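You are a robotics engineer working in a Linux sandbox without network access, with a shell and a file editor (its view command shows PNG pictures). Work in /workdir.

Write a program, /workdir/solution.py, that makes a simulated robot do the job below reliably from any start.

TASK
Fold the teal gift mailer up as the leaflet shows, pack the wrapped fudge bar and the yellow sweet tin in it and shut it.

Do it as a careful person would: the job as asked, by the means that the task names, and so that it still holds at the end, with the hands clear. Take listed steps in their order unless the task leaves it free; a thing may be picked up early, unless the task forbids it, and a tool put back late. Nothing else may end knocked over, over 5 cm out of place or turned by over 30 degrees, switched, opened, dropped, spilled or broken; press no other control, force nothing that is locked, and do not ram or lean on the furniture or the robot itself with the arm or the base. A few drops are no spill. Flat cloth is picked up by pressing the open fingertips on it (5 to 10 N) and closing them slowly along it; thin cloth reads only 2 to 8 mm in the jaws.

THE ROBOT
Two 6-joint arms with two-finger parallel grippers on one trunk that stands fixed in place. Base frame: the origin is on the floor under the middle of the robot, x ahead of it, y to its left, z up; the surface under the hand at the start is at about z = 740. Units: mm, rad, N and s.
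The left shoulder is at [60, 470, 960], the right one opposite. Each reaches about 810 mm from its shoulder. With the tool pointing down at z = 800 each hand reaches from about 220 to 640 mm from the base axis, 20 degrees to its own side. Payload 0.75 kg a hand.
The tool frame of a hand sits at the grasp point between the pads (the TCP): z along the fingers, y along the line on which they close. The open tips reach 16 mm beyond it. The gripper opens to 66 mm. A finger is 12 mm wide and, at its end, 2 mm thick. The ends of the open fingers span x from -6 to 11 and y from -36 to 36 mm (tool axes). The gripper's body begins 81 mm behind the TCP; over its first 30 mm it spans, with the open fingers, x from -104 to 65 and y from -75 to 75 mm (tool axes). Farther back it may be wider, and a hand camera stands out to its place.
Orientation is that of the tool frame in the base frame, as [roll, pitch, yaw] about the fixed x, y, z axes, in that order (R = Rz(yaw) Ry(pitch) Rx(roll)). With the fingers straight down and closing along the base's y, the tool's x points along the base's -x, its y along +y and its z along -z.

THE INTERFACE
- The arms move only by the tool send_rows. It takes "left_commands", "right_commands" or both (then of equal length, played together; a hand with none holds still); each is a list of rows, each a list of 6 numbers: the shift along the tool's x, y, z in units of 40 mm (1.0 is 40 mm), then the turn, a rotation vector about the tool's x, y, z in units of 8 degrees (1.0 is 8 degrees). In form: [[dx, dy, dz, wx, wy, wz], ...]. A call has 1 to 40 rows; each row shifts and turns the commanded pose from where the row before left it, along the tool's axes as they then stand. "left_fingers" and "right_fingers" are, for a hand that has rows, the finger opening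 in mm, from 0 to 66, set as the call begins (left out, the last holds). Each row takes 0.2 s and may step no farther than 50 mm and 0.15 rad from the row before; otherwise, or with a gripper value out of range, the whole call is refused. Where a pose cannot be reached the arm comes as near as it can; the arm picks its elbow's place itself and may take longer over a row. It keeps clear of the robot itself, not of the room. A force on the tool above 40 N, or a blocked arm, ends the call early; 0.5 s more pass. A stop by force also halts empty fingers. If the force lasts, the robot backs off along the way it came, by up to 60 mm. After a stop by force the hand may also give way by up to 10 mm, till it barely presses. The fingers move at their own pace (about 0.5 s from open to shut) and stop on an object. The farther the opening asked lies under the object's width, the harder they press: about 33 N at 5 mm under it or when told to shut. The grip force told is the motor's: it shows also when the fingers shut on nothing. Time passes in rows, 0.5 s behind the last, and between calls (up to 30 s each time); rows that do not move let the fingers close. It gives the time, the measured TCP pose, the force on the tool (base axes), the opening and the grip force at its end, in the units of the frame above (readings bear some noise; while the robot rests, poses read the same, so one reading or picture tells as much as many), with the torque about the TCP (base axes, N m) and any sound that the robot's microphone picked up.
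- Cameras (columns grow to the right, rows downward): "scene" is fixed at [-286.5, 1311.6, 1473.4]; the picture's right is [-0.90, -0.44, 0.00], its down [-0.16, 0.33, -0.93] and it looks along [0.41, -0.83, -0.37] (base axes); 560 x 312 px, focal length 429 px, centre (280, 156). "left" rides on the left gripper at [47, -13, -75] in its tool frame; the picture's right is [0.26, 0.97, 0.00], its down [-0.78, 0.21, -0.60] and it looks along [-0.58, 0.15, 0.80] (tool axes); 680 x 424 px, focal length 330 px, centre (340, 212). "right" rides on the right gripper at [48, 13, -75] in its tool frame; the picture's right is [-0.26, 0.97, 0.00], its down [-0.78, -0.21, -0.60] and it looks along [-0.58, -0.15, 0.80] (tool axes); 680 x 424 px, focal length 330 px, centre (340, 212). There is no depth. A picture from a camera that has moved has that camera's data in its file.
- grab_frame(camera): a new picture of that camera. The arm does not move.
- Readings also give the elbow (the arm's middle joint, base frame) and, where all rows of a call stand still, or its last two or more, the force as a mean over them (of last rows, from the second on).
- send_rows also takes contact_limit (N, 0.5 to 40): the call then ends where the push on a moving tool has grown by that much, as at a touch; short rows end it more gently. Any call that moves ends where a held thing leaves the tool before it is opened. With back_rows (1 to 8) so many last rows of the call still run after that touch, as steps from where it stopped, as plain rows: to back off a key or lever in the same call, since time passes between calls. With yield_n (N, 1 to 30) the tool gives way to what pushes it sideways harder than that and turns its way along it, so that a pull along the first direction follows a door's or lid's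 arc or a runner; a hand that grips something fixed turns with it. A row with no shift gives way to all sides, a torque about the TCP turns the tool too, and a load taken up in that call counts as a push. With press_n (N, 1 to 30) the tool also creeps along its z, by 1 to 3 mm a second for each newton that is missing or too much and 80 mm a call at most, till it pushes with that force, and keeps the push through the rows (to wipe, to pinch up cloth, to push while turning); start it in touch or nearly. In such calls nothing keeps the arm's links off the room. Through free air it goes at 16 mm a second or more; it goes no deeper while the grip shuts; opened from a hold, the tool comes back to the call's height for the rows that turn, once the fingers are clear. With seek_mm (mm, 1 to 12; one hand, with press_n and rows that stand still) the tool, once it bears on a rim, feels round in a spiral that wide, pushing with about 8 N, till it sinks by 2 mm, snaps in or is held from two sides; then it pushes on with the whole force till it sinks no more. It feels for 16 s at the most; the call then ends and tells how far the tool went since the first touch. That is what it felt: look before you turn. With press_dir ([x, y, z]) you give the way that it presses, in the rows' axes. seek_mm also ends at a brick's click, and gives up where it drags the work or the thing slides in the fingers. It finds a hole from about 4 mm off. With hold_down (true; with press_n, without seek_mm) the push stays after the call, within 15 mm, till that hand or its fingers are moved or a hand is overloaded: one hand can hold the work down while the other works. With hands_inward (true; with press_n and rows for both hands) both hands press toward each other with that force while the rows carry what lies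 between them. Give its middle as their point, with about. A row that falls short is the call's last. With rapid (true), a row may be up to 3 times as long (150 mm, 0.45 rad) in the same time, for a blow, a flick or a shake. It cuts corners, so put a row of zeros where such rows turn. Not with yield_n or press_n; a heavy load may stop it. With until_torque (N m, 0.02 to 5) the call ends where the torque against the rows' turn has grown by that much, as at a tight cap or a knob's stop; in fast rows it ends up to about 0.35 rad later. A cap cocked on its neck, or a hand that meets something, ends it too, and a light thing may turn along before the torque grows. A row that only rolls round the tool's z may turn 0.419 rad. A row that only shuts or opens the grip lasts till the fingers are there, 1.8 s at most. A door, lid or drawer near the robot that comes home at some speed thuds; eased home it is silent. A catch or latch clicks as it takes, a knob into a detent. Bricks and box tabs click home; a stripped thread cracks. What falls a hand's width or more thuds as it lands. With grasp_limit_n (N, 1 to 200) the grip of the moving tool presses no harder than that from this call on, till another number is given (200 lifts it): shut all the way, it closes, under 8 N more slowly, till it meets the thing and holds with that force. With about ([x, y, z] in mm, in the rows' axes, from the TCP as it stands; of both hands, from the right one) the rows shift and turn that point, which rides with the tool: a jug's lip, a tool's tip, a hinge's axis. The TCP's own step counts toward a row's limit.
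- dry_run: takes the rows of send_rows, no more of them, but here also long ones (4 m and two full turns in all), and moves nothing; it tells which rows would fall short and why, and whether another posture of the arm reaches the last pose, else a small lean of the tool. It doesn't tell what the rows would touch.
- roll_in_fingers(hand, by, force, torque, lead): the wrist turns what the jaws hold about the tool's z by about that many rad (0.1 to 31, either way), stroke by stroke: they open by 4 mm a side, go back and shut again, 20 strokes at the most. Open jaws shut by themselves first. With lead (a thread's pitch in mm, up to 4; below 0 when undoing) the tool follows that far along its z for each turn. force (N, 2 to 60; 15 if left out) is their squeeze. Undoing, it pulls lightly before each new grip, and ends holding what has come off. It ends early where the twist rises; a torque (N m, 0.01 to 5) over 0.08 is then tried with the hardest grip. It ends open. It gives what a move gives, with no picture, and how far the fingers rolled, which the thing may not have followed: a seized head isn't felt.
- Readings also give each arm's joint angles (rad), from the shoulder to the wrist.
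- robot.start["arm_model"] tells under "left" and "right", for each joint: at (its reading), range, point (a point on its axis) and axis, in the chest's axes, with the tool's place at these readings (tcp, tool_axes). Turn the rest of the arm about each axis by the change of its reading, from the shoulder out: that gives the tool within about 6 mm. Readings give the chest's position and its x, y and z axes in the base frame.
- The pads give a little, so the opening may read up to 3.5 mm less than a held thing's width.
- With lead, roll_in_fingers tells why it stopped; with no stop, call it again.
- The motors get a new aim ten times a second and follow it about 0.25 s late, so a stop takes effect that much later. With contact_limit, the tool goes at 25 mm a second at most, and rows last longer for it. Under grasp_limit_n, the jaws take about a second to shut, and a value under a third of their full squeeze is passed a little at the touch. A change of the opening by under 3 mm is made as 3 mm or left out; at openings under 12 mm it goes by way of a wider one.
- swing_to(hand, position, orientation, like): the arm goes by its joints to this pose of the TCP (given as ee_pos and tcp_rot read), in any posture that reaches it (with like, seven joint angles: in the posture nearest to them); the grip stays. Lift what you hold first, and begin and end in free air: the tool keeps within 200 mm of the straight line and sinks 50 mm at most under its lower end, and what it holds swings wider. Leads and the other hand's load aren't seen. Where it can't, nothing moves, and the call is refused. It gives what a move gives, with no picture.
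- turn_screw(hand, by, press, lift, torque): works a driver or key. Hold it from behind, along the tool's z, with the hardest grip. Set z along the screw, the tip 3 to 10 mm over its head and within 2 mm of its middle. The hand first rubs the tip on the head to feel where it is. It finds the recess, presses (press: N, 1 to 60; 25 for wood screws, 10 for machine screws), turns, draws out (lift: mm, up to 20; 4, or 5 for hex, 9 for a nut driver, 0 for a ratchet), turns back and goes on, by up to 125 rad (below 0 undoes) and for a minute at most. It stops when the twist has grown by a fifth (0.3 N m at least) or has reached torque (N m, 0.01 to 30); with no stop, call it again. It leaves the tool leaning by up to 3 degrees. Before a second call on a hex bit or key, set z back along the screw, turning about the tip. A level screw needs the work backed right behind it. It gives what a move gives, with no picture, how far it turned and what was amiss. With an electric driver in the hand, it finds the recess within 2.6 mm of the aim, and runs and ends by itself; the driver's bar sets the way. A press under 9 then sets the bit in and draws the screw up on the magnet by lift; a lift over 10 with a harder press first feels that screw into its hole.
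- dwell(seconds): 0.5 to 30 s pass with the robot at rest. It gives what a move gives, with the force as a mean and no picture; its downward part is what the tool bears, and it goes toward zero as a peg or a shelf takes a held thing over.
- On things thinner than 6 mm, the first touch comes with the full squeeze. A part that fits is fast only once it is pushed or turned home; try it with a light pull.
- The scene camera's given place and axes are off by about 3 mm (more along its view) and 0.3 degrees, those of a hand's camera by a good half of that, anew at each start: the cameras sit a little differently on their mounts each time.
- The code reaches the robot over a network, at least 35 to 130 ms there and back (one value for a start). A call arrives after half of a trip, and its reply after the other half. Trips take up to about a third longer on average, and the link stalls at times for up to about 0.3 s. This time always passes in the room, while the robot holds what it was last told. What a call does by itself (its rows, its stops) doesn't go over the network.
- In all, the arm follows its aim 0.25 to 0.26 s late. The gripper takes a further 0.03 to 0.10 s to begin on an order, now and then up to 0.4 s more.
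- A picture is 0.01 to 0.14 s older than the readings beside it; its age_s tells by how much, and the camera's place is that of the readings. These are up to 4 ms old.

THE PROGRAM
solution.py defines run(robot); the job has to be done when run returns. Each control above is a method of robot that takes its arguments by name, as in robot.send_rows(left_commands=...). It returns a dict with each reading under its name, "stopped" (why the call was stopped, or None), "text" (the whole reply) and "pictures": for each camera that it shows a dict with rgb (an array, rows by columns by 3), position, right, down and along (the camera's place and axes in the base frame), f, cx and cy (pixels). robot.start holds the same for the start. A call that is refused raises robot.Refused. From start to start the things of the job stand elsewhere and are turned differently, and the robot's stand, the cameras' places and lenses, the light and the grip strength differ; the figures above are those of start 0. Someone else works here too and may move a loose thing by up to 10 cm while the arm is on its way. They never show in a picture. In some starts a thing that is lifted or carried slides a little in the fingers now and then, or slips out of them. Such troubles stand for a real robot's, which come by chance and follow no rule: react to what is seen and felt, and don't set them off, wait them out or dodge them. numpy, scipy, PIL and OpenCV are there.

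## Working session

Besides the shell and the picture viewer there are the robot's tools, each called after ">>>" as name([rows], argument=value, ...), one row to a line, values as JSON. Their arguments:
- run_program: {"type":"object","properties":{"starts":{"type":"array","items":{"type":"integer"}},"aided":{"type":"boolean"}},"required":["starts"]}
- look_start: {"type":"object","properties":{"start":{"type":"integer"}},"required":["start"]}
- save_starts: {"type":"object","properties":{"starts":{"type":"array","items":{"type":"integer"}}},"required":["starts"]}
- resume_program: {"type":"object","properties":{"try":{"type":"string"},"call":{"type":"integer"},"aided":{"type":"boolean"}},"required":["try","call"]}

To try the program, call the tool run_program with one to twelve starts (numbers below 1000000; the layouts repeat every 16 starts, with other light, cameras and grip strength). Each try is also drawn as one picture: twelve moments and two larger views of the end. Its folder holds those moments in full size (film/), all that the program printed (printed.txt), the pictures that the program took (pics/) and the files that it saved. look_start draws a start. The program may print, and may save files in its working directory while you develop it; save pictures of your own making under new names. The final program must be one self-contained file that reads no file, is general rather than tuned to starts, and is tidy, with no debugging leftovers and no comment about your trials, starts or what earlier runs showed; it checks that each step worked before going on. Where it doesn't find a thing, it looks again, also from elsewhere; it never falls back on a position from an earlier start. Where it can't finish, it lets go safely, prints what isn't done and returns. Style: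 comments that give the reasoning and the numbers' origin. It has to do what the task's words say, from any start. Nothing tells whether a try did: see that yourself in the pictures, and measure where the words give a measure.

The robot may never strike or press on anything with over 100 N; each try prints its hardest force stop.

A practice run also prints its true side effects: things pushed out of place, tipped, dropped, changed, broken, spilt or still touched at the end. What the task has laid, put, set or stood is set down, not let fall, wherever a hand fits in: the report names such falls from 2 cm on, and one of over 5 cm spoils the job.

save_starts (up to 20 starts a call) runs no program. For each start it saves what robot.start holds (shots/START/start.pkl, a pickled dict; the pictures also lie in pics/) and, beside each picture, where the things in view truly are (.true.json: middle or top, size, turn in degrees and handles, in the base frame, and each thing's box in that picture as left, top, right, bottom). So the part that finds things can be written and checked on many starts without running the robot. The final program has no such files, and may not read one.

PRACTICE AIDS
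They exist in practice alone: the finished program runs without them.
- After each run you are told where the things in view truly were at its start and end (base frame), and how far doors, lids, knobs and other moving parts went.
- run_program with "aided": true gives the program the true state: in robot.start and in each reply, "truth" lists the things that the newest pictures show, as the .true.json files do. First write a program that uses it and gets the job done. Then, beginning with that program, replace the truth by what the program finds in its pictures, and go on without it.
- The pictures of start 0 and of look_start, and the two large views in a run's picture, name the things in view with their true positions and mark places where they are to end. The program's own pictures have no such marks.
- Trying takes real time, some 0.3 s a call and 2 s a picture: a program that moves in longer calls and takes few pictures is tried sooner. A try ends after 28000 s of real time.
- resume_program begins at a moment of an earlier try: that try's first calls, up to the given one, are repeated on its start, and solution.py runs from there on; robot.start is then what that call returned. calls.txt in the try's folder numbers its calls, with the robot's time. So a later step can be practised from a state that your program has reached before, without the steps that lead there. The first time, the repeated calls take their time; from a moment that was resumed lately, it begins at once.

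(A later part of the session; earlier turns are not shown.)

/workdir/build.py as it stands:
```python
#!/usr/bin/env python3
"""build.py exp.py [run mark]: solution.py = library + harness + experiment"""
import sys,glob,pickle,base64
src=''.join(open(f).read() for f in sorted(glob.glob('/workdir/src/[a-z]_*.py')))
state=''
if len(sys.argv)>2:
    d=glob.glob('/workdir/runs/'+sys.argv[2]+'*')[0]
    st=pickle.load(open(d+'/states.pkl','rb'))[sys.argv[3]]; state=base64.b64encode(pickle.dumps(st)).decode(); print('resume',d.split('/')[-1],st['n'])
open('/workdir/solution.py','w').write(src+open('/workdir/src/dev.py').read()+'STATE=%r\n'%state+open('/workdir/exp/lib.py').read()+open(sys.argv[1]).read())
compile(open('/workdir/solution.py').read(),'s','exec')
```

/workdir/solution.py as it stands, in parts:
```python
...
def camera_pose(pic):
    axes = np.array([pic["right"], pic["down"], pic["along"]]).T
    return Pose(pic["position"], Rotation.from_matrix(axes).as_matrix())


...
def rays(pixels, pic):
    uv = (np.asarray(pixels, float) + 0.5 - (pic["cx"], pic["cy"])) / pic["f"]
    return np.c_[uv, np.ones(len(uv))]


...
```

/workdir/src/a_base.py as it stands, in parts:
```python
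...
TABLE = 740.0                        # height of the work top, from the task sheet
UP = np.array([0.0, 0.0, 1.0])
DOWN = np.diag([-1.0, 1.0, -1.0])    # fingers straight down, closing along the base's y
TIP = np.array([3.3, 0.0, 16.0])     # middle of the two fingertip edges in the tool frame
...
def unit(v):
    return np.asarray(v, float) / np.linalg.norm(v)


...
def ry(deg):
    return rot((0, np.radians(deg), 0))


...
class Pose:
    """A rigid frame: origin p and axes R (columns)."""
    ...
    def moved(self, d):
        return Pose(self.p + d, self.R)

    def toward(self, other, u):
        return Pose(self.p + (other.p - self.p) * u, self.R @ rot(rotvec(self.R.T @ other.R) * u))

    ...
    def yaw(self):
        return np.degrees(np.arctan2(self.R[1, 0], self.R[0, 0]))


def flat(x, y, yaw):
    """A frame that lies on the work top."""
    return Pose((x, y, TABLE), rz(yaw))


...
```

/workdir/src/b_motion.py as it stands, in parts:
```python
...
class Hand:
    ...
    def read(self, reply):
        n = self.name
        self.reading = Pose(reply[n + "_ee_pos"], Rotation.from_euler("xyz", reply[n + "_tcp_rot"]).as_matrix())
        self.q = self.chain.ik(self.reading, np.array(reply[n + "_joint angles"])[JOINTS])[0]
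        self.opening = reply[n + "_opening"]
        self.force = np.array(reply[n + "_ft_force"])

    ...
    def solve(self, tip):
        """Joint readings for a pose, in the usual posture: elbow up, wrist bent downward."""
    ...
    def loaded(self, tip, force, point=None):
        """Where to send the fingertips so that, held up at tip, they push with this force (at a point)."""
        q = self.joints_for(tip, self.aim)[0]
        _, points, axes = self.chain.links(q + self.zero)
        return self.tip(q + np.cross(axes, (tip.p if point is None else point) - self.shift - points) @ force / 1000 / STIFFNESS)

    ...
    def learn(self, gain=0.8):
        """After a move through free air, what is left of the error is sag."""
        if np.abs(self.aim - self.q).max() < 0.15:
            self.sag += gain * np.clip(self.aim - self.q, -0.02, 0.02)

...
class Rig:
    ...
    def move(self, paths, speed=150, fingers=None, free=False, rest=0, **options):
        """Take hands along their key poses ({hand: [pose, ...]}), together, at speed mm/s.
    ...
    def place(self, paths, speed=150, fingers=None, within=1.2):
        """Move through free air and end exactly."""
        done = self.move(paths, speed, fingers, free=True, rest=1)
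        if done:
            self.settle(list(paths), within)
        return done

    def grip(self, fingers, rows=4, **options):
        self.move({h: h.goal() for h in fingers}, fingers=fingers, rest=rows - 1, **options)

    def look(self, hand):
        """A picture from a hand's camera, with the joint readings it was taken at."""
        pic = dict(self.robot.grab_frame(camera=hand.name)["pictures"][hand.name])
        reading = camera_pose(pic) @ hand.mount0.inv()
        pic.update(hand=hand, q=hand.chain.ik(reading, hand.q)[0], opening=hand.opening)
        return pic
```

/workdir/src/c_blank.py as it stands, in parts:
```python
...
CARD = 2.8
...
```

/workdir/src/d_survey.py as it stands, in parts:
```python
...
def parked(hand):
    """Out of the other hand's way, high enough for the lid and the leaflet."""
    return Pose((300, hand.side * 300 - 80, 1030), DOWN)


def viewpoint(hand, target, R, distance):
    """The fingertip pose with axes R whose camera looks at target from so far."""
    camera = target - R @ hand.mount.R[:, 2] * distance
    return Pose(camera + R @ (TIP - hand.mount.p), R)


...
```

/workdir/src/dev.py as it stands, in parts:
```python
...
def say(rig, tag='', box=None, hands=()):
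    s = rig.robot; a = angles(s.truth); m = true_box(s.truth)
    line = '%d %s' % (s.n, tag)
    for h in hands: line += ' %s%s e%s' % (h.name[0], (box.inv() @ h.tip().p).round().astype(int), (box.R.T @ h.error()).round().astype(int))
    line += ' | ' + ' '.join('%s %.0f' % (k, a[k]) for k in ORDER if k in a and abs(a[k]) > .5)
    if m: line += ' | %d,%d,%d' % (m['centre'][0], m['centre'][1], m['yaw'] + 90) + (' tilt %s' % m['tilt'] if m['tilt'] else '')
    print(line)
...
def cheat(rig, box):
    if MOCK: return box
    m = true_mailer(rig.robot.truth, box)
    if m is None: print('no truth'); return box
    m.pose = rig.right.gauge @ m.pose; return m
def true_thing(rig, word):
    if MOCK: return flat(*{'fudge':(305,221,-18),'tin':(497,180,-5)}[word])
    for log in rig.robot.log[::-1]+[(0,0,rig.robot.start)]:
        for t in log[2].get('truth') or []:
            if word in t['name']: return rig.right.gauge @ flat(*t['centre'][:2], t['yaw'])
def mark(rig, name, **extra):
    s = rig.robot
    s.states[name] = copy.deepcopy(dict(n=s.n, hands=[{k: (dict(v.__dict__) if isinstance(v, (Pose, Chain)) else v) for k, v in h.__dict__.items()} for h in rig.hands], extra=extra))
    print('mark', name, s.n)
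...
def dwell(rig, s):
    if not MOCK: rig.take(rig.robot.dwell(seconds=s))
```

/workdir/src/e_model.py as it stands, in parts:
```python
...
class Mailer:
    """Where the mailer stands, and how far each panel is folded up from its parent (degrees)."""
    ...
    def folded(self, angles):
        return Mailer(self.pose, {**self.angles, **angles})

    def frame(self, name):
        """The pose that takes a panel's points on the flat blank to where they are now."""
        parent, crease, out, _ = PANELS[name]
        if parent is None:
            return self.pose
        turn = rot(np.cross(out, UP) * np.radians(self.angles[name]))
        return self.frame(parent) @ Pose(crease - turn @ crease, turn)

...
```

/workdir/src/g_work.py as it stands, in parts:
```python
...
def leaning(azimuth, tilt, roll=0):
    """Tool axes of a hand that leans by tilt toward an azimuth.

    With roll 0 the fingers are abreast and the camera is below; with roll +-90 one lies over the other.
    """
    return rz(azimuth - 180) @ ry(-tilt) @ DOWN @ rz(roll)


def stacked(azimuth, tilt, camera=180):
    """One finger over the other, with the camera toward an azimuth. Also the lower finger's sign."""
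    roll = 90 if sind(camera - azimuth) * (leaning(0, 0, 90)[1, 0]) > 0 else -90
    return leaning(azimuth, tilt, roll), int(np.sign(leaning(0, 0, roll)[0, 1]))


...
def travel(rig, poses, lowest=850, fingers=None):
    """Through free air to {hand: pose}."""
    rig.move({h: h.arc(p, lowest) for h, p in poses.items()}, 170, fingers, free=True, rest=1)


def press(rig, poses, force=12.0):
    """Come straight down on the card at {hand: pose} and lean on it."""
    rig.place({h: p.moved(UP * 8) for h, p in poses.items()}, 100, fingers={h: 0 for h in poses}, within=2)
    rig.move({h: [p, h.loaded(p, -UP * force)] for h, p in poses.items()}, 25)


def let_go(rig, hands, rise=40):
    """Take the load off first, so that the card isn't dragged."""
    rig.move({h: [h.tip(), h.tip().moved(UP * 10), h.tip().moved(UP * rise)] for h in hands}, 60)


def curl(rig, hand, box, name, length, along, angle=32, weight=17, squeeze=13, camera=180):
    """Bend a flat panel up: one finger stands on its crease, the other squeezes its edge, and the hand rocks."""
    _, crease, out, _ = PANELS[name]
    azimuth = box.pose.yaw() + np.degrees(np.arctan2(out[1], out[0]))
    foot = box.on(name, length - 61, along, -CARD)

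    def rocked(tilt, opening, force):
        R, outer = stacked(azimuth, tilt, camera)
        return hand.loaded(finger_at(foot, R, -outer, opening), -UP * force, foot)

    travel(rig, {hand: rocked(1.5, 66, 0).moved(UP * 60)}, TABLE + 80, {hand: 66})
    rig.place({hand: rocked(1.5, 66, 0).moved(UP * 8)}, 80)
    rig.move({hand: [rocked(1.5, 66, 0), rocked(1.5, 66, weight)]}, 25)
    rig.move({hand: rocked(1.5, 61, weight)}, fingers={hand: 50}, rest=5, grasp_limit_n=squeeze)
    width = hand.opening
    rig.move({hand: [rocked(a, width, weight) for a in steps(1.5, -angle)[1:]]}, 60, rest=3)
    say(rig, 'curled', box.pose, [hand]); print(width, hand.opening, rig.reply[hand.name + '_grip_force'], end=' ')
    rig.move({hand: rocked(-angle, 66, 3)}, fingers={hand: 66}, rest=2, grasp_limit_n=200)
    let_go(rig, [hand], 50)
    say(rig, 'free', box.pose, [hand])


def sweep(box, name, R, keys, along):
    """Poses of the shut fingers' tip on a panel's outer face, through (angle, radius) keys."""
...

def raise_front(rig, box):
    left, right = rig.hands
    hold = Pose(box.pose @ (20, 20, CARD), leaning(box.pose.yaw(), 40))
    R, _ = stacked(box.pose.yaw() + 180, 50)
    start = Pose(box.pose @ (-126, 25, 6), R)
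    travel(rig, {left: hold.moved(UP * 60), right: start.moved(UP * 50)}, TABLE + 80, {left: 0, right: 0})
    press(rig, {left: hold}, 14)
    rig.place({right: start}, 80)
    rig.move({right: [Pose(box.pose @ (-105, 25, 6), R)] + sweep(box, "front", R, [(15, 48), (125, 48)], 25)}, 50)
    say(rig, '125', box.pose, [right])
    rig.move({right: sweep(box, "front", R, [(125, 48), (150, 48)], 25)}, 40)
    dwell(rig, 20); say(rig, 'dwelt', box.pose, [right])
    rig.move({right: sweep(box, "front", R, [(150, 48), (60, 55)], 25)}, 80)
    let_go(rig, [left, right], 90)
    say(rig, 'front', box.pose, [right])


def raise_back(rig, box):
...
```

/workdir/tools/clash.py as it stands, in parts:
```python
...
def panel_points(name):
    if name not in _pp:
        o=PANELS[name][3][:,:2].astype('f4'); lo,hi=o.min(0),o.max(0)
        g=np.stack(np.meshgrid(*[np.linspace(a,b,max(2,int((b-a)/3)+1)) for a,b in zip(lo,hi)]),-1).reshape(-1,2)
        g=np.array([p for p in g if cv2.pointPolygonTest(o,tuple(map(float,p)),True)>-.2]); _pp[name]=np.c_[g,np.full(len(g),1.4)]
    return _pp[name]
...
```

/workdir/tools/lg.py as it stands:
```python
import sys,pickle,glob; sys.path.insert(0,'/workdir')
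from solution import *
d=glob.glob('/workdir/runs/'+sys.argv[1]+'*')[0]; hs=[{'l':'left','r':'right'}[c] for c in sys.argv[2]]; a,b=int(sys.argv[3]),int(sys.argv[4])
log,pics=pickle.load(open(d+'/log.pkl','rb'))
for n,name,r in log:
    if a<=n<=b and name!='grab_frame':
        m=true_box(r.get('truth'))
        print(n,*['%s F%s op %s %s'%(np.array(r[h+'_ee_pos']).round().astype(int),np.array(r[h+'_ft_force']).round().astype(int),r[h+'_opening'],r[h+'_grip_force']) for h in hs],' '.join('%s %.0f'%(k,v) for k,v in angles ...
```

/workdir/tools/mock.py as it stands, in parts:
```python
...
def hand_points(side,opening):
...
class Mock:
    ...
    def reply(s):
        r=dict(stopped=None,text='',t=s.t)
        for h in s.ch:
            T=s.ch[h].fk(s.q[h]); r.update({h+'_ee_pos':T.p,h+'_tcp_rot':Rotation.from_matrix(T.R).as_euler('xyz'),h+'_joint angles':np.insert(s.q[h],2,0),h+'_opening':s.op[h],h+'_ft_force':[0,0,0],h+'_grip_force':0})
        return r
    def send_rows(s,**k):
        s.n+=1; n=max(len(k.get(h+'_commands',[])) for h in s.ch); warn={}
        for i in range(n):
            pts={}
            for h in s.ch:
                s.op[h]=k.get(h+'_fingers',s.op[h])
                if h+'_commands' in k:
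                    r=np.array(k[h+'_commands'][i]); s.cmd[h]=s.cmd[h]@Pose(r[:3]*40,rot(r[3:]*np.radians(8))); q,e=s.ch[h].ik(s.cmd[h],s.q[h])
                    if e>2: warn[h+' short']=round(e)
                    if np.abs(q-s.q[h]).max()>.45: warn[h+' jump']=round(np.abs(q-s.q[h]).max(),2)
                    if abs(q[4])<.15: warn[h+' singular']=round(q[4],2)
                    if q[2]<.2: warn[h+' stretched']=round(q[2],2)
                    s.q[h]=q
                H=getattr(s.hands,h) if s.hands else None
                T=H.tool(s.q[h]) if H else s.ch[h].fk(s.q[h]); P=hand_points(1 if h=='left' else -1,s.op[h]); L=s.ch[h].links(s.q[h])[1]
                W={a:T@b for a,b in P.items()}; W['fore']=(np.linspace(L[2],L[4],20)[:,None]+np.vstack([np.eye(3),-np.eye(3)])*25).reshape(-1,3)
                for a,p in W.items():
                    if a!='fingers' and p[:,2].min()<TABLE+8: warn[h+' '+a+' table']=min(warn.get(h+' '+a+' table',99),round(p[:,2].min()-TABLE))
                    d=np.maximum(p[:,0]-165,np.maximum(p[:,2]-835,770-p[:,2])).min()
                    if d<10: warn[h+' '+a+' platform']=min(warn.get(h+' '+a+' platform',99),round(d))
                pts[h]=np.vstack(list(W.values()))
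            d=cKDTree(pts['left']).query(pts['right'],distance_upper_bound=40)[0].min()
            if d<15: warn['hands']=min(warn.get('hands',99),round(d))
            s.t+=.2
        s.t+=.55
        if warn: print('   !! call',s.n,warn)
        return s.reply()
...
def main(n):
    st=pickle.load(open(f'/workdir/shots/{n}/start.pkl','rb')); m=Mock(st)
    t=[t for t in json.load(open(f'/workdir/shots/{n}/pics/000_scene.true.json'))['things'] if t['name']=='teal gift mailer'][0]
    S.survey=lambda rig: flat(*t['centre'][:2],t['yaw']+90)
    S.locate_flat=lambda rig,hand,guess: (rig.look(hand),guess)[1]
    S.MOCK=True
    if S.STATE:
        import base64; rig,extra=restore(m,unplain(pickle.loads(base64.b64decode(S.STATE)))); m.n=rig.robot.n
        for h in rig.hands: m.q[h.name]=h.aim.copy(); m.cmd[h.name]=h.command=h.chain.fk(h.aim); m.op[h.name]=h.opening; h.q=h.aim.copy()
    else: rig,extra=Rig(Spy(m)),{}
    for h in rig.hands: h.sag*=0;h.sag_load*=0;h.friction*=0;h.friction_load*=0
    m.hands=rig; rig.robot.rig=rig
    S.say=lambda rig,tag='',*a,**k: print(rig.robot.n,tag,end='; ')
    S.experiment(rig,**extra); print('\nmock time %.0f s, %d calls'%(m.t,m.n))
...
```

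```bash
cd /workdir && cat > tools/s1.py <<'E'
import sys; sys.path.insert(0,'/workdir/tools')
from clash import *
def hp(side):
    P=hand_points(side,0); f=P['fingers']; P['fingers']=f[f[:,2]<4][::2]
    return np.vstack(list(P.values()))-TIP, np.vstack([v for k,v in P.items() if k!='fingers'])-TIP
def cloud(boxes,names): return cKDTree(np.vstack([b.frame(n)@panel_points(n) for b in boxes for n in names]))
B=['back','lid','tuck']+[(n,s) for n in ('back ear','wing') for s in (1,-1)]; F=['front',('front ear',1),('front ear',-1)]
b0=Mailer(flat(420,-30,75))
def grid(side,trees,XY,azs,tilts):
  pts,body=hp(side)
  for X,Y in XY:
    res=[]
    for az in azs:
     for tilt in tilts:
      for roll in range(-180,180,15):
        T=Pose(b0.pose@(X,Y,CARD),leaning(b0.pose.yaw()+az,tilt,roll)); p=T@pts
        d=[t.query(p,distance_upper_bound=30)[0].min() for t in trees]+[(T@body)[:,2].min()-TABLE-3]
        res.append((round(min(d),1),az,tilt,roll,T))
    res.sort(key=lambda r:-r[0]); print(X,Y)
    for r in res[:4]:
        q,e=HANDS[side].solve(r[4]); print('   ',r[:4],q.round(1),round(e))
print(HANDS[1].chain.range)
grid(-1,[cloud([b0.folded({'back':a,'lid':3,'tuck':11}) for a in range(100,143,3)],B)],[(-35,-82),(-45,-82),(-60,-80)],(-140,-150,-160,-170),(42,46,50))
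grid(1,[cloud([b0.folded({'back':84})],B),cloud([b0.folded({'front':a}) for a in range(60,143,3)],F)],[(10,75),(20,75)],(80,90,100),(35,40,45))
E
time python3 tools/s1.py
```

```text
[[-3.1  3.1]
 [-1.8  1.2]
 [ 0.   3.1]
 [-3.1  3.1]
 [-1.8  2.2]
 [-3.1  3.1]]
-35 -82
    (np.float64(4.7), -140, 50, 90) [ 0.4  1.1  1.   0.9  1.2 -0.4] 0
    (np.float64(4.7), -150, 50, 90) [ 0.4  1.   1.2  1.1  1.  -0.4] 0
    (np.float64(4.0), -140, 50, -90) [ 0.4  1.1  1.   1.   1.2 -3.1] 107
    (np.float64(3.5), -150, 50, 0) [ 0.4  1.   1.2  1.1  1.  -2. ] 0
-45 -82
    (np.float64(8.2), -140, 46, -75) [ 0.4  1.1  1.1  0.9  1.2 -3.1] 51
    (np.float64(7.8), -140, 46, 105) [ 0.4  1.1  1.   0.9  1.2 -0.1] 0
    (np.float64(6.2), -140, 50, 15) [ 0.4  1.1  1.   1.   1.2 -1.8] 0
    (np.float64(4.7), -140, 50, 90) [ 0.4  1.1  1.   0.9  1.2 -0.5] 0
-60 -80
    (np.float64(12.2), -140, 50, 15) [ 0.4  1.1  1.1  1.   1.2 -1.8] 0
    (np.float64(10.6), -150, 50, 15) [ 0.4  1.   1.3  1.1  1.  -1.8] 0
    (np.float64(9.6), -140, 42, 105) [ 0.4  1.   1.1  0.8  1.1 -0.1] 0
    (np.float64(8.9), -140, 46, 105) [ 0.4  1.   1.1  0.9  1.2 -0.2] 0
10 75
    (np.float64(8.6), 80, 45, -90) [ 1.2  0.8  1.7 -1.5  0.5  3.1] 127
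    (np.float64(7.2), 80, 45, 75) [ 1.2  0.8  1.7 -1.5  0.5  0.8] 0
    (np.float64(7.1), 80, 40, -90) [ 1.2  0.8  1.7 -1.3  0.5  3.1] 76
    (np.float64(6.5), 80, 45, -15) [ 1.2  0.8  1.7 -1.5  0.5  2.4] 0
20 75
    (np.float64(10.4), 90, 40, 90) [ 1.2  0.8  1.6 -1.1  0.6  0.3] 0
    (np.float64(10.3), 90, 35, 90) [ 1.2  0.8  1.6 -0.9  0.6  0.1] 0
    (np.float64(10.1), 90, 40, -90) [ 1.2  0.8  1.6 -1.2  0.6  3.1] 83
    (np.float64(10.1), 90, 45, -90) [ 1.2  0.8  1.7 -1.3  0.6  3.1] 122
real	0m2.508s
user	0m2.608s
sys	0m0.076s
```

```bash
cd /workdir && cp -r src bak/src_028 && python3 - <<'E'
s=open('src/g_work.py').read()
i=s.index('def raise_front')
s=s[:i]+'''def raise_back(rig, box, test=False):
    left, right = rig.hands
    yaw = box.pose.yaw()
    hold = Pose(box.pose @ (-50, -80, CARD), leaning(yaw - 140, 45, 105))
    R, _ = stacked(yaw, 50)
    start = Pose(box.pose @ (282, -45, 5.5), R)
    travel(rig, {right: hold.moved(UP * 60), left: start.moved(UP * 50)}, TABLE + 100, {left: 0, right: 0})
    press(rig, {right: hold}, 20)
    rig.place({left: start}, 80)
    rig.move({left: [Pose(box.pose @ (258, -45, 7), R)] + sweep(box, "back", R, [(4, 203), (20, 198)], -45)}, 60)
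    say(rig, '20', box.pose, [left, right])
    keys = [(20, 198), (45, 195), (75, 185), (95, 140), (105, 90), (112, 48), (122, 48)]
    for a, b in zip(keys, keys[1:]):
        rig.move({left: sweep(box, "back", R, [a, b], -45 if b[1] > 150 else -60)}, 60); say(rig, str(b), box.pose, [left, right])
    for d in (0, 1, 3):
        for _ in range(d): dwell(rig, 30)
        say(rig, 'dwelt', box.pose, [left])
        rig.move({left: sweep(box, "back", R, [(122, 48), (100, 60), (85, 150), (60, 185), (45, 190)], -50)}, 100, rest=3); say(rig, 'off', box.pose, [left])
        rig.move({left: sweep(box, "back", R, keys[1:], -60)}, 100)
    rig.move({left: sweep(box, "back", R, [(122, 48), (135, 48)], -60)}, 40); say(rig, '135', box.pose, [left, right])
    rig.move({left: sweep(box, "back", R, [(135, 48), (150, 48)], -60)}, 40); say(rig, '150', box.pose, [left, right])
    dwell(rig, 20)
    rig.move({left: sweep(box, "back", R, [(150, 48), (90, 48)], -60) + [Pose(box.pose @ (150, -60, 45), R)]}, 80)
    say(rig, 'off', box.pose, [left, right])
    let_go(rig, [left, right], 60)
    say(rig, 'back', box.pose, [left])


def raise_front(rig, box):
    left, right = rig.hands
    yaw = box.pose.yaw()
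    hold = Pose(box.pose @ (18, 75, CARD), leaning(yaw + 90, 40, 90))
    R, _ = stacked(yaw + 195, 50)
    start = Pose(box.pose @ (-126, 45, 5.5), R)
    travel(rig, {left: hold.moved(UP * 70), right: start.moved(UP * 50)}, TABLE + 100, {left: 0, right: 0})
    press(rig, {left: hold}, 20)
    rig.place({right: start}, 80)
    rig.move({right: [Pose(box.pose @ (-105, 45, 6), R)] + sweep(box, "front", R, [(15, 48), (30, 48)], 45)}, 50)
    for a, b in ((30, 60), (60, 90), (90, 125), (125, 150)):
        say(rig, str(a), box.pose, [left, right])
        rig.move({right: sweep(box, "front", R, [(a, 48), (b, 48)], 45)}, 50)
    dwell(rig, 20); say(rig, 'dwelt', box.pose, [left, right])
    rig.move({right: sweep(box, "front", R, [(150, 48), (60, 55)], 45)}, 80)
    let_go(rig, [left, right], 70)
    say(rig, 'front', box.pose, [right])
'''
open('src/g_work.py','w').write(s)
E
cat > exp/lib.py <<'E'
def carry(rig, box, goal, spots, lean=25):
    keys=lambda h,p,z: Pose(p@(*spots[h],CARD+z), leaning(h.side*110,lean))
    travel(rig,{h:keys(h,box.pose,60) for h in spots},TABLE+80,{h:0 for h in spots})
    press(rig,{h:keys(h,box.pose,0) for h in spots},5)
    way=[box.pose.toward(goal,u) for u in np.linspace(0,1,20)]
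    rig.move({h:[h.loaded(keys(h,b,0),3*unit(keys(h,b,0).p-keys(h,a,0).p)-5*UP) for a,b in zip(way,way[1:])] for h in spots},80)
    say(rig,'carried',goal,list(spots))
    let_go(rig,list(spots),60)
    box.pose=goal
def shift_thing(rig,thing,to,width,limit):
    L=rig.left
    g=lambda p,z: Pose(p@(0,0,z),p.R@ry(0)@DOWN)
    travel(rig,{L:g(thing,60)},TABLE+70,{L:66})
    rig.place({L:g(thing,4)},60)
    rig.grip({L:0},8,grasp_limit_n=limit); print(L.opening,rig.reply['left_grip_force'])
    rig.move({L:[g(thing,15),g(to,15)]},120)
    rig.move({L:g(to,4)},30)
    rig.grip({L:66},3,grasp_limit_n=200)
    rig.move({L:g(to,70)},100)
def view(rig,hand,box,target,az,dist=260,tilt=0):
    travel(rig,{hand:viewpoint(hand,box.pose@target,leaning(az,tilt),dist)},TABLE+90)
    rig.look(hand); return cheat(rig,box)
E
cat > exp/e13.py <<'E'
def experiment(rig,box):
    L,R=rig.hands
    travel(rig,{R:parked(R)})
    shift_thing(rig,true_thing(rig,'fudge'),flat(255,295,-90),36,3)
    shift_thing(rig,true_thing(rig,'tin'),flat(335,310,-90),46,15)
    travel(rig,{L:parked(L)})
    carry(rig,box,flat(410,-40,10),{R:(30,0)},15)
    box=view(rig,R,box,(0,0,0),-130,300,-15)
    for i in range(3):
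        carry(rig,box,flat(420,-30,75),{L:(90,110),R:(-90,-110)})
        travel(rig,{L:parked(L)})
        box=view(rig,R,box,(0,0,0),-130,300,-15); print(box.pose.p,box.pose.yaw())
        if abs(box.pose.yaw()-75)<6: break
    mark(rig,'site',box=box)
    curl(rig,L,box,'tuck',54.3,0)
    box=cheat(rig,box)
    mark(rig,'tuck',box=box)
    raise_back(rig,box)
    mark(rig,'back',box=box)
E
./build.py exp/e13.py 016 cal && python3 tools/mock.py 13 2>&1 | grep -a '!!\|Err\|Fail\|mock' | cut -c1-400
```

```text
resume 016_start13 35
   !! call 76 {'right rail table': -15, 'right d405 table': 4}
   !! call 77 {'right rail table': -15, 'right d405 table': 4}
   !! call 78 {'right rail table': -15, 'right d405 table': 4}
78 20;    !! call 79 {'right rail table': -15, 'right d405 table': 4}
79 (45, 195);    !! call 80 {'right rail table': -15, 'right d405 table': 4}
80 (75, 185);    !! call 81 {'right rail table': -15, 'right d405 table': 4}
81 (95, 140);    !! call 82 {'right rail table': -15, 'right d405 table': 4}
82 (105, 90);    !! call 83 {'right rail table': -15, 'right d405 table': 4}
83 (112, 48);    !! call 84 {'right rail table': -15, 'right d405 table': 4}
84 (122, 48); 84 dwelt;    !! call 85 {'right rail table': -15, 'right d405 table': 4}
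85 off;    !! call 86 {'right rail table': -15, 'right d405 table': 4}
86 dwelt;    !! call 87 {'right rail table': -15, 'right d405 table': 4}
87 off;    !! call 88 {'right rail table': -15, 'right d405 table': 4}
88 dwelt;    !! call 89 {'right rail table': -15, 'right d405 table': 4}
89 off;    !! call 90 {'right rail table': -15, 'right d405 table': 4}
   !! call 91 {'right rail table': -15, 'right d405 table': 4}
91 135;    !! call 92 {'right rail table': -15, 'right d405 table': 4}
92 150;    !! call 93 {'right rail table': -15, 'right d405 table': 4}
93 off;    !! call 94 {'right rail table': -5}
mock time 127 s, 94 calls
```

```bash
cd /workdir && sed -i 's/^    S.MOCK=True/    S.MOCK=True; S.Hand.loaded=lambda s,tip,*a,**k: tip/' tools/mock.py && cat > m.sh <<'E'
#!/bin/bash
cd /workdir; ./build.py "$@" && python3 tools/mock.py ${ST:-13} 2>&1 | grep -a -o '!!.*\|.*Err.*\|.*Fail.*\|mock.*\|  File.*' | cut -c1-250 | awk '{k=$0; sub(/call [0-9]+/,"",k); if(k!=p) print; p=k}' | tail -30
E
chmod +x m.sh; ./m.sh exp/e13.py 016 cal
```

```text
resume 016_start13 35
mock time 124 s, 94 calls
```

>>> resume_program(try="016_start13", call=35, aided=true)

```text
start 13: the program ran to its end; ended at 360 s after 80 calls; force stops 2, the hardest at 56 N; side effects: giftbox is still touched; picture: runs/029_start13/film.png
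truly, at the start (base frame, mm): teal gift mailer middle [327.0, -157.0, 741.0], turned -77.0 degrees; wrapped fudge bar middle [303.0, 149.0, 749.0], turned 3.0 degrees; teal gift mailer inside top [331.0, -156.0, 743.0], turned -77.0 degrees; yellow sweet tin middle [497.0, 104.0, 749.0], turned 19.0 degrees; teal gift mailer left inner wall middle [285.0, 24.0, 741.0], turned to 0.0 degrees (shut 90.0, open 0.0); teal gift mailer left wall top middle [293.0, -8.0, 741.0], turned to 0.0 degrees (shut 90.0, open 0.0); teal gift mailer left back ear middle [383.0, -33.0, 741.0], turned to 0.0 degrees (shut 90.0, open 0.0); teal gift mailer left outer wall middle [300.0, -41.0, 741.0], turned to -0.0 degrees (shut 90.0, open 0.0); teal gift mailer right outer wall middle [354.0, -273.0, 741.0], turned to -0.0 degrees (shut 90.0, open 0.0); teal gift mailer right wall top middle [361.0, -306.0, 741.0], turned to 0.0 degrees (shut 90.0, open 0.0); teal gift mailer right back ear middle [432.0, -244.0, 741.0], turned to 0.0 degrees (shut 90.0, open 0.0); teal gift mailer right inner wall middle [369.0, -338.0, 741.0], turned to 0.0 degrees (shut 90.0, open 0.0); teal gift mailer left lid wing middle [467.0, -23.0, 741.0], turned to 0.0 degrees (shut 90.0, open 0.0); teal gift mailer right front ear middle [271.0, -281.0, 741.0], turned to -0.0 degrees (shut 90.0, open 0.0); teal gift mailer back wall middle [409.0, -138.0, 741.0], turned to -0.0 degrees (shut 90.0, open 0.0); teal gift mailer left front ear middle [222.0, -70.0, 741.0], turned to -0.0 degrees (shut 90.0, open 0.0)
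truly, at the end (base frame, mm): teal gift mailer middle [420.0, -37.0, 741.0], turned -17.0 degrees; wrapped fudge bar middle [252.0, 289.0, 749.0], turned -91.0 degrees; teal gift mailer inside top [421.0, -34.0, 743.0], turned -17.0 degrees; yellow sweet tin middle [329.0, 307.0, 749.0], turned -91.0 degrees; teal gift mailer right front ear middle [498.0, -149.0, 742.0], turned to 0.0 degrees (shut 90.0, open 0.0); teal gift mailer right outer wall middle [533.0, -73.0, 742.0], turned to 0.0 degrees (shut 90.0, open 0.0); teal gift mailer right back ear middle [548.0, 9.0, 742.0], turned to 0.1 degrees (shut 90.0, open 0.0); teal gift mailer right wall top middle [565.0, -83.0, 742.0], turned to 0.0 degrees (shut 90.0, open 0.0); teal gift mailer front wall middle [394.0, -117.0, 742.0], turned to 0.1 degrees (shut 90.0, open 0.0); teal gift mailer back wall middle [445.0, 43.0, 741.0], turned to -0.0 degrees (shut 90.0, open 0.0); teal gift mailer right inner wall middle [597.0, -93.0, 742.0], turned to -0.0 degrees (shut 90.0, open 0.0); teal gift mailer right lid wing middle [564.0, 92.0, 742.0], turned to 0.1 degrees (shut 90.0, open 0.0); teal gift mailer lid middle [469.0, 121.0, 741.0], turned to 0.0 degrees (shut 90.0, open 0.0); teal gift mailer left back ear middle [341.0, 74.0, 742.0], turned to -0.0 degrees (shut 90.0, open 0.0); teal gift mailer left front ear middle [291.0, -84.0, 742.0], turned to 0.1 degrees (shut 90.0, open 0.0); teal gift mailer left outer wall middle [306.0, -2.0, 742.0], turned to -0.0 degrees (shut 90.0, open 0.0)
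truly, parts that move: teal gift mailer left inner wall turns from 90 (shut) to 0 (open) degrees: 0 at the start, 0 to 0 on the way, 0 at the end; teal gift mailer left wall top turns from 90 (shut) to 0 (open) degrees: 0 at the start, 0 to 0 on the way, 0 at the end; teal gift mailer left back ear turns from 90 (shut) to 0 (open) degrees: 0 at the start, -0.1 to 0 on the way, -0 at the end; teal gift mailer left outer wall turns from 90 (shut) to 0 (open) degrees: -0 at the start, -0 to -0 on the way, -0 at the end; teal gift mailer right outer wall turns from 90 (shut) to 0 (open) degrees: -0 at the start, -0 to 0.1 on the way, 0 at the end; teal gift mailer right wall top turns from 90 (shut) to 0 (open) degrees: 0 at the start, 0 to 0 on the way, 0 at the end; teal gift mailer right back ear turns from 90 (shut) to 0 (open) degrees: 0 at the start, 0 to 0.1 on the way, 0.1 at the end; teal gift mailer right inner wall turns from 90 (shut) to 0 (open) degrees: 0 at the start, 0 to 0 on the way, -0 at the end
ed l[ 88 109   5] e[  1 -12   9] r[ -87 -110    6] e[ 4 -1  8] |  | 411,-39,61
[416.3 -34.3 740. ] 61.56507567082439
79 carried l[ 89 110   5] e[  2 -11   9] r[ -91 -114    6] e[ 1 -5  8] |  | 418,-37,72
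[422.6 -31.8 740. ] 72.99246512792242
mark site 83
90 curled l[235   0  16] e[ -3 -13  20] | TF 6 | 418,-36,73
62.3 51.1 0.1 92 free l[240  -4  70] e[ 1 -1  0] | TF 6 | 419,-38,72
mark tuck 92
   STOP 98 stopped in row 3 (left hand): the force on the tool passed its limit at 48 N (the readings are from after the stop); the commanded pose is now the mea
   STOP 99 stopped in row 3 (left hand): the force on the tool passed its limit at 56 N (the readings are from after the stop); the commanded pose is now the mea
99 20 l[282 -45  62] e[0 0 0] r[-51 -80   5] e[19 -8 37] | TF 6 | 419,-38,72
100 (45, 195) l[194 -51 129] e[ 1 -6 -9] r[-51 -79   5] e[19 -8 38] | TF 6 | 419,-38,72
101 (75, 185) l[104 -53 171] e[ 1 -8 -8] r[-50 -80   5] e[19 -8 38] | TF 6 | 419,-38,72
102 (95, 140) l[ 46 -69 132] e[ 2 -9 -9] r[-50 -80   5] e[19 -8 38] |  | 419,-38,72
103 (105, 90) l[ 36 -70  80] e[  3 -10  -9] r[-50 -80   5] e[19 -8 38] |  | 419,-38,72
104 (112, 48) l[ 42 -68  36] e[  4  -8 -10] r[-50 -80   5] e[19 -8 38] |  | 419,-38,72
105 (122, 48) l[ 33 -69  41] e[ 3 -9 -2] r[-50 -80   5] e[19 -8 38] |  | 419,-38,72
105 dwelt l[ 33 -69  41] e[ 3 -9 -2] |  | 419,-38,72
106 off l[193 -56 125] e[ 3 -6 -9] | TF 6 | 419,-38,72
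108 dwelt l[ 30 -71  43] e[  0 -11   0] |  | 419,-38,73
109 off l[194 -58 127] e[ 4 -8 -7] | TF 6 | 419,-38,73
113 dwelt l[ 30 -70  43] e[  0 -10  -1] |  | 420,-37,73
114 off l[193 -57 127] e[ 4 -7 -7] | TF 6 | 420,-37,73
Traceback (most recent call last):
  File "solution.py", line 973, in run
    try: experiment(rig, **extra)
         ~~~~~~~~~~^^^^^^^^^^^^^^
  File "solution.py", line 1019, in experiment
    raise_back(rig,box)
    ~~~~~~~~~~^^^^^^^^^
  File "solution.py", line 839, in raise_back
    rig.move({left: sweep(box, "back", R, [(122, 48), (135, 48)], -60)}, 40); say(rig, '135', box.pose, [left, right])
    ~~~~~~~~^^^^^^^^^^^^^^^^^^^^^^^^^^^^^^^^^^^^^^^^^^^^^^^^^^^^^^^^^^^^^^^^
  File "solution.py", line 313, in move
    args = {h.name + "_commands": h.rows(p[first:first + 40]) for h, p in poses.items()}
                                  ~~~~~~^^^^^^^^^^^^^^^^^^^^^
  File "solution.py", line 234, in rows
    raise Failed("the %s hand cannot reach %s" % (self.name, np.round(pose.p)))
<run_path>.Failed: the left hand cannot reach [489. -26. 780.]
```

```bash
cd /workdir && head -8 runs/029_start13/printed.txt | cut -c1-200; python3 tools/lg.py 029 l 84 100; python3 tools/lg.py 029 r 94 98
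```

```text
35.9 2.8
45.3 15.9
62 carried r[32  1  5] e[4 1 7] |  | 388,-71,11
69 carried l[ 88 109   5] e[  1 -12   9] r[ -87 -110    6] e[ 4 -1  8] |  | 411,-39,61
[416.3 -34.3 740. ] 61.56507567082439
79 carried l[ 89 110   5] e[  2 -11   9] r[ -91 -114    6] e[ 1 -5  8] |  | 418,-37,72
[422.6 -31.8 740. ] 72.99246512792242
mark site 83
84 [494 198 820] F[-10   5   1] op 66.0 0.1  418,-37,73 t0
85 [496 198 769] F[-1  1  2] op 66.0 0.0  418,-37,73 t0
86 [492 194 768] F[-5  3  3] op 66.0 0.0  418,-37,73 t0
87 [495 196 769] F[-10   6   2] op 66.0 0.1  418,-37,73 t0
88 [496 197 759] F[ 3 -2 18] op 66.0 0.1  418,-37,73 t0
89 [495 196 759] F[-4  3 19] op 62.3 10.9  418,-36,73 t0
90 [486 182 767] F[-4  3 17] op 51.1 0.1 TF 6 418,-36,73 t0
91 [490 185 772] F[ 10 -10  -3] op 65.8 0.2 TF 6 419,-38,72 t0
92 [492 185 821] F[ 1 -1 -5] op 66.0 0.1 TF 6 419,-38,72 t0
93 [561 230 825] F[-21   5  13] op 0.0 25.0 TF 6 419,-38,72 t0
94 [561 230 825] F[-20   6  12] op 0.0 25.8 TF 6 419,-38,72 t0
95 [561 230 825] F[-20   5  13] op 0.0 25.5 TF 6 419,-38,72 t0
96 [561 230 825] F[-20   6  12] op 0.0 25.8 TF 6 419,-38,72 t0
97 [562 229 825] F[-18   4  12] op 0.0 25.0 TF 6 419,-38,72 t0
98 [562 231 824] F[-2  3  3] op 0.0 0.2 TF 6 419,-38,72 t0
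99 [562 231 823] F[-7  3  3] op 0.0 0.1 TF 6 419,-38,72 t0
100 [540 145 889] F[-1  0 -5] op 0.0 0.1 TF 6 419,-38,72 t0
94 [ 485 -121  758] F[-10  -4   4] op 0.0 26.0 TF 6 419,-38,72 t0
95 [ 478 -114  757] F[-1 -1  3] op 0.0 25.8 TF 6 419,-38,72 t0
96 [ 482 -118  756] F[10  5 -5] op 0.0 25.3 TF 6 419,-38,72 t0
97 [ 482 -119  751] F[-5  0 26] op 0.0 25.9 TF 6 419,-38,72 t0
98 [ 482 -119  751] F[1 1 1] op 0.0 25.8 TF 6 419,-38,72 t0
```

```bash
cd /workdir && ls runs/029_start13/film; sed -n 92,99p runs/029_start13/calls.txt; cat tools/mont.py
```

```text
00_0s.png
01_20s.png
02_42s.png
03_70s.png
04_88s.png
05_110s.png
06_123s.png
07_145s.png
08_172s.png
09_206s.png
10_291s.png
11_360s.png
92 191.2 s send_rows
93 194.7 s send_rows
94 196.2 s send_rows
95 197.0 s send_rows
96 197.8 s send_rows
97 200.5 s send_rows
98 201.5 s send_rows
99 202.7 s send_rows
import sys
from PIL import Image, ImageDraw
# mont.py out cols scale [rot] files...
out=sys.argv[1]; cols=int(sys.argv[2]); sc=float(sys.argv[3]); fs=sys.argv[4:]
ims=[]
for f in fs:
    im=Image.open(f).convert('RGB')
    if ('_left' in f or '_right' in f) and 'film' not in f: im=im.rotate(180)
    im=im.resize((int(im.width*sc),int(im.height*sc)),Image.LANCZOS)
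    ImageDraw.Draw(im).text((3,3),f.split('/')[-1],fill=(255,0,0))
    ims.append(im)
w=max(i.width for i in ims);h=max(i.height for i in ims)
M=Image.new('RGB',(w*cols,h*((len(ims)+cols-1)//cols)))
for i,im in enumerate(ims): M.paste(im,((i%cols)*w,(i//cols)*h))
M.save(out)
```

View /workdir/runs/029_start13/film.png

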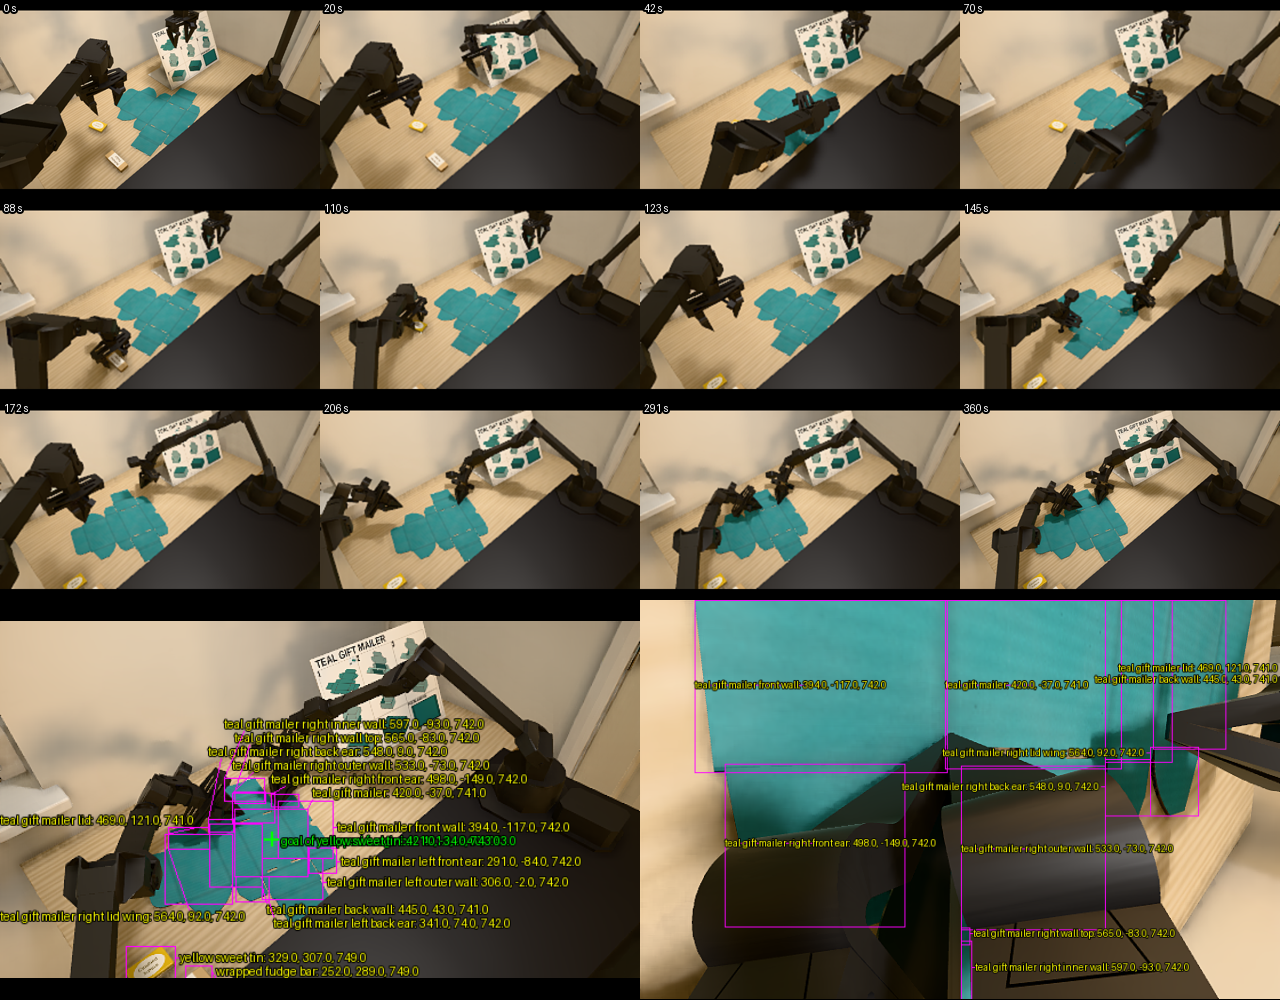

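```bash
cd /workdir && python3 - <<'E'
import pickle,numpy as np
from PIL import Image
M=Image.new('RGB',(560*3,312*3))
for k,n in enumerate((0,2,4,6,8,10,12,13,15)):
    st=pickle.load(open(f'shots/{n}/start.pkl','rb')); p=st['pictures']['scene']
    M.paste(Image.fromarray(p['rgb']),((k%3)*560,(k//3)*312)); print(n,np.round(p['position']),np.round(p['along'],2),round(p['f']))
M.save('v/m.png')
E
```

```text
0 [-286. 1312. 1473.] [ 0.41 -0.83 -0.37] 429
2 [-370.  460. 1762.] [ 0.57 -0.46 -0.68] 429
4 [-150.  238. 1623.] [ 0.49 -0.36 -0.8 ] 425
6 [-179.  434. 1373.] [ 0.58 -0.58 -0.57] 428
8 [-382.  393. 1147.] [ 0.8  -0.53 -0.29] 429
10 [ -15. -465. 1858.] [ 0.39  0.22 -0.9 ] 422
12 [  -7. -272. 1830.] [ 0.34  0.02 -0.94] 404
13 [-124.  352. 1488.] [ 0.52 -0.51 -0.69] 384
15 [ -60. 1060. 1193.] [ 0.33 -0.91 -0.26] 429
```

View /workdir/v/m.png

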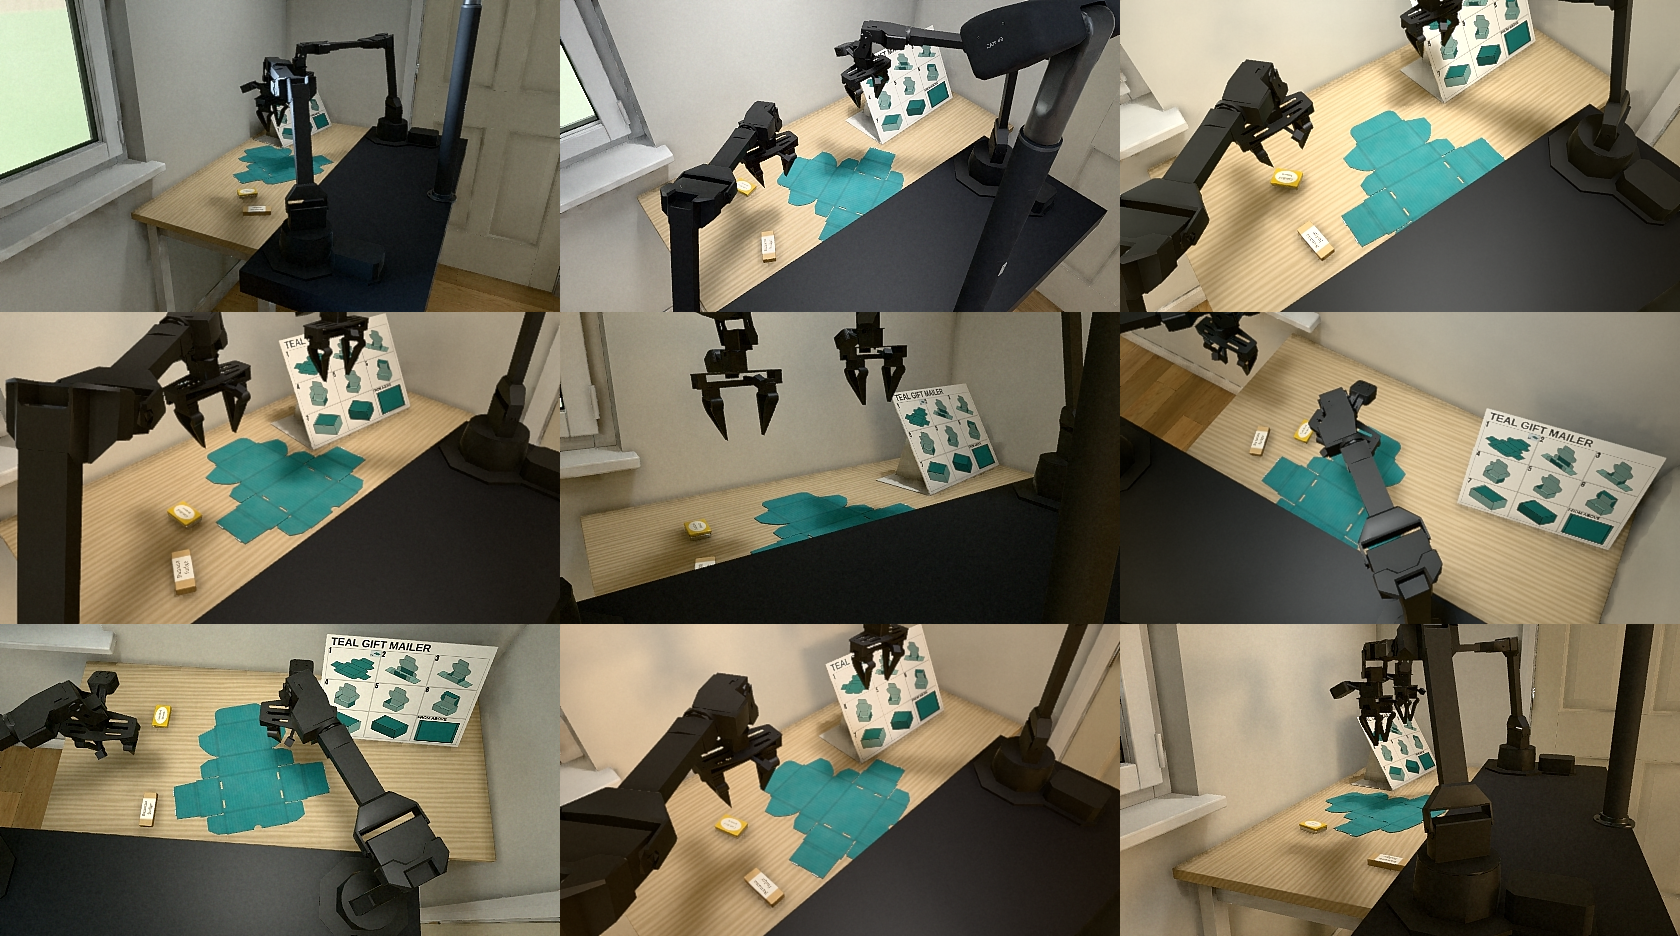

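```bash
cd /workdir && python3 - <<'E'
import pickle,numpy as np,sys
from solution import *
def ray(n,u,v):
    p=pickle.load(open(f'shots/{n}/start.pkl','rb'))['pictures']['scene']; c=camera_pose(p); return c.p,unit(c.R@rays([(u,v)],p)[0])
def tri(obs):
    A=np.zeros((3,3));b=np.zeros(3);R=[ray(*o) for o in obs]
    for p,d in R: M=np.eye(3)-np.outer(d,d);A+=M;b+=M@p
    x=np.linalg.solve(A,b); return x.round(),[round(np.linalg.norm(np.cross(x-p,d))) for p,d in R]
print('sill',tri([(0,165,163),(2,115,155),(4,67,122),(8,79,150),(12,113,26),(15,106,177),(10,200,10)]))
def pl(n,u,v,z=740):
    p,d=ray(n,u,v); return (p+d*(z-p[2])/d[2]).round()[:2]
print('far left corner',pl(0,132,213),pl(2,78,195),pl(8,21,200),pl(10,172,22),pl(12,88,37),pl(15,51,244))
print('leaflet foot near-left',pl(2,322,145),pl(4,320,104),pl(6,310,138),pl(8,369,183),pl(10,337,192),pl(13,311,140))
print('leaflet foot far-left',pl(2,286,122),pl(4,280,68),pl(6,272,113),pl(8,317,174),pl(13,260,116))
print('leaflet top left',tri([(6,279,29),(8,333,81),(10,368,97),(12,327,11),(13,267,36),(2,301,47)]))
print('leaflet foot right',pl(2,391,102),pl(6,410,95),pl(8,441,157),pl(10,491,238),pl(12,461,123),pl(13,403,95))
E
```

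```text
sill (array([705., 244., 869.]), [19, 11, 9, 9, 13, 8, 27])
far left corner [742. 373.] [738. 386.] [777. 386.] [739. 388.] [750. 400.] [744. 397.]
leaflet foot near-left [ 424. -380.] [ 470. -367.] [ 461. -320.] [ 395. -409.] [ 446. -394.] [ 424. -319.]
leaflet foot far-left [ 607. -364.] [ 662. -367.] [ 634. -343.] [ 531. -337.] [ 616. -289.]
leaflet top left (array([ 608., -371., 1013.]), [25, 62, 15, 63, 45, 55])
leaflet foot right [ 440. -774.] [ 405. -741.] [ 442. -777.] [ 529. -815.] [ 530. -771.] [ 361. -716.]
```

```bash
cd /workdir && python3 - <<'E'
s=open('tools/mock.py').read()
s=s.replace("""                pts[h]=np.vstack""","""                    for nm,d in (('sill',np.maximum.reduce([680-p[:,0],225-p[:,1],p[:,2]-885]).min()),('wall',(745-p[:,0]).min()),('leaflet',np.maximum.reduce([(400+.6*(p[:,2]-740)-p[:,0])*.86,p[:,1]+305,p[:,2]-1030]).min())):
                        if d<10: warn[h+' '+a+' '+nm]=min(warn.get(h+' '+a+' '+nm,99),round(d))
                pts[h]=np.vstack""")
open('tools/mock.py','w').write(s)
s=open('src/b_motion.py').read()
s=s.replace("if np.abs(self.aim - self.q).max() < 0.15:","if np.abs(self.aim - self.q).max() < 0.15 and np.linalg.norm(self.force) < 18:")
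open('src/b_motion.py','w').write(s)
s=open('src/g_work.py').read()
s=s.replace("""    rig.move({hand: rocked(-angle, 66, 3)}""","""    held = hand.opening > 54
    rig.move({hand: rocked(-angle, 66, 3)}""").replace("""    say(rig, 'free', box.pose, [hand])
""","""    say(rig, 'free', box.pose, [hand])
    return held
""").replace("R, _ = stacked(yaw, 50)\n    start = Pose(box.pose @ (282","R, _ = stacked(88, 50)\n    start = Pose(box.pose @ (282")
open('src/g_work.py','w').write(s)
E
cat > exp/e14.py <<'E'
def experiment(rig,box):
    L,R=rig.hands
    if not curl(rig,L,box,'tuck',54.3,0,32,20,16):
        box=cheat(rig,box)
        curl(rig,L,box,'tuck',54.3,0,26,20,16)
    box=cheat(rig,box)
    mark(rig,'tuck',box=box)
    raise_back(rig,box)
    mark(rig,'back',box=box)
E
./m.sh exp/e14.py 029 site
```

```text
resume 029_start13 83
mock time 74 s, 118 calls
```

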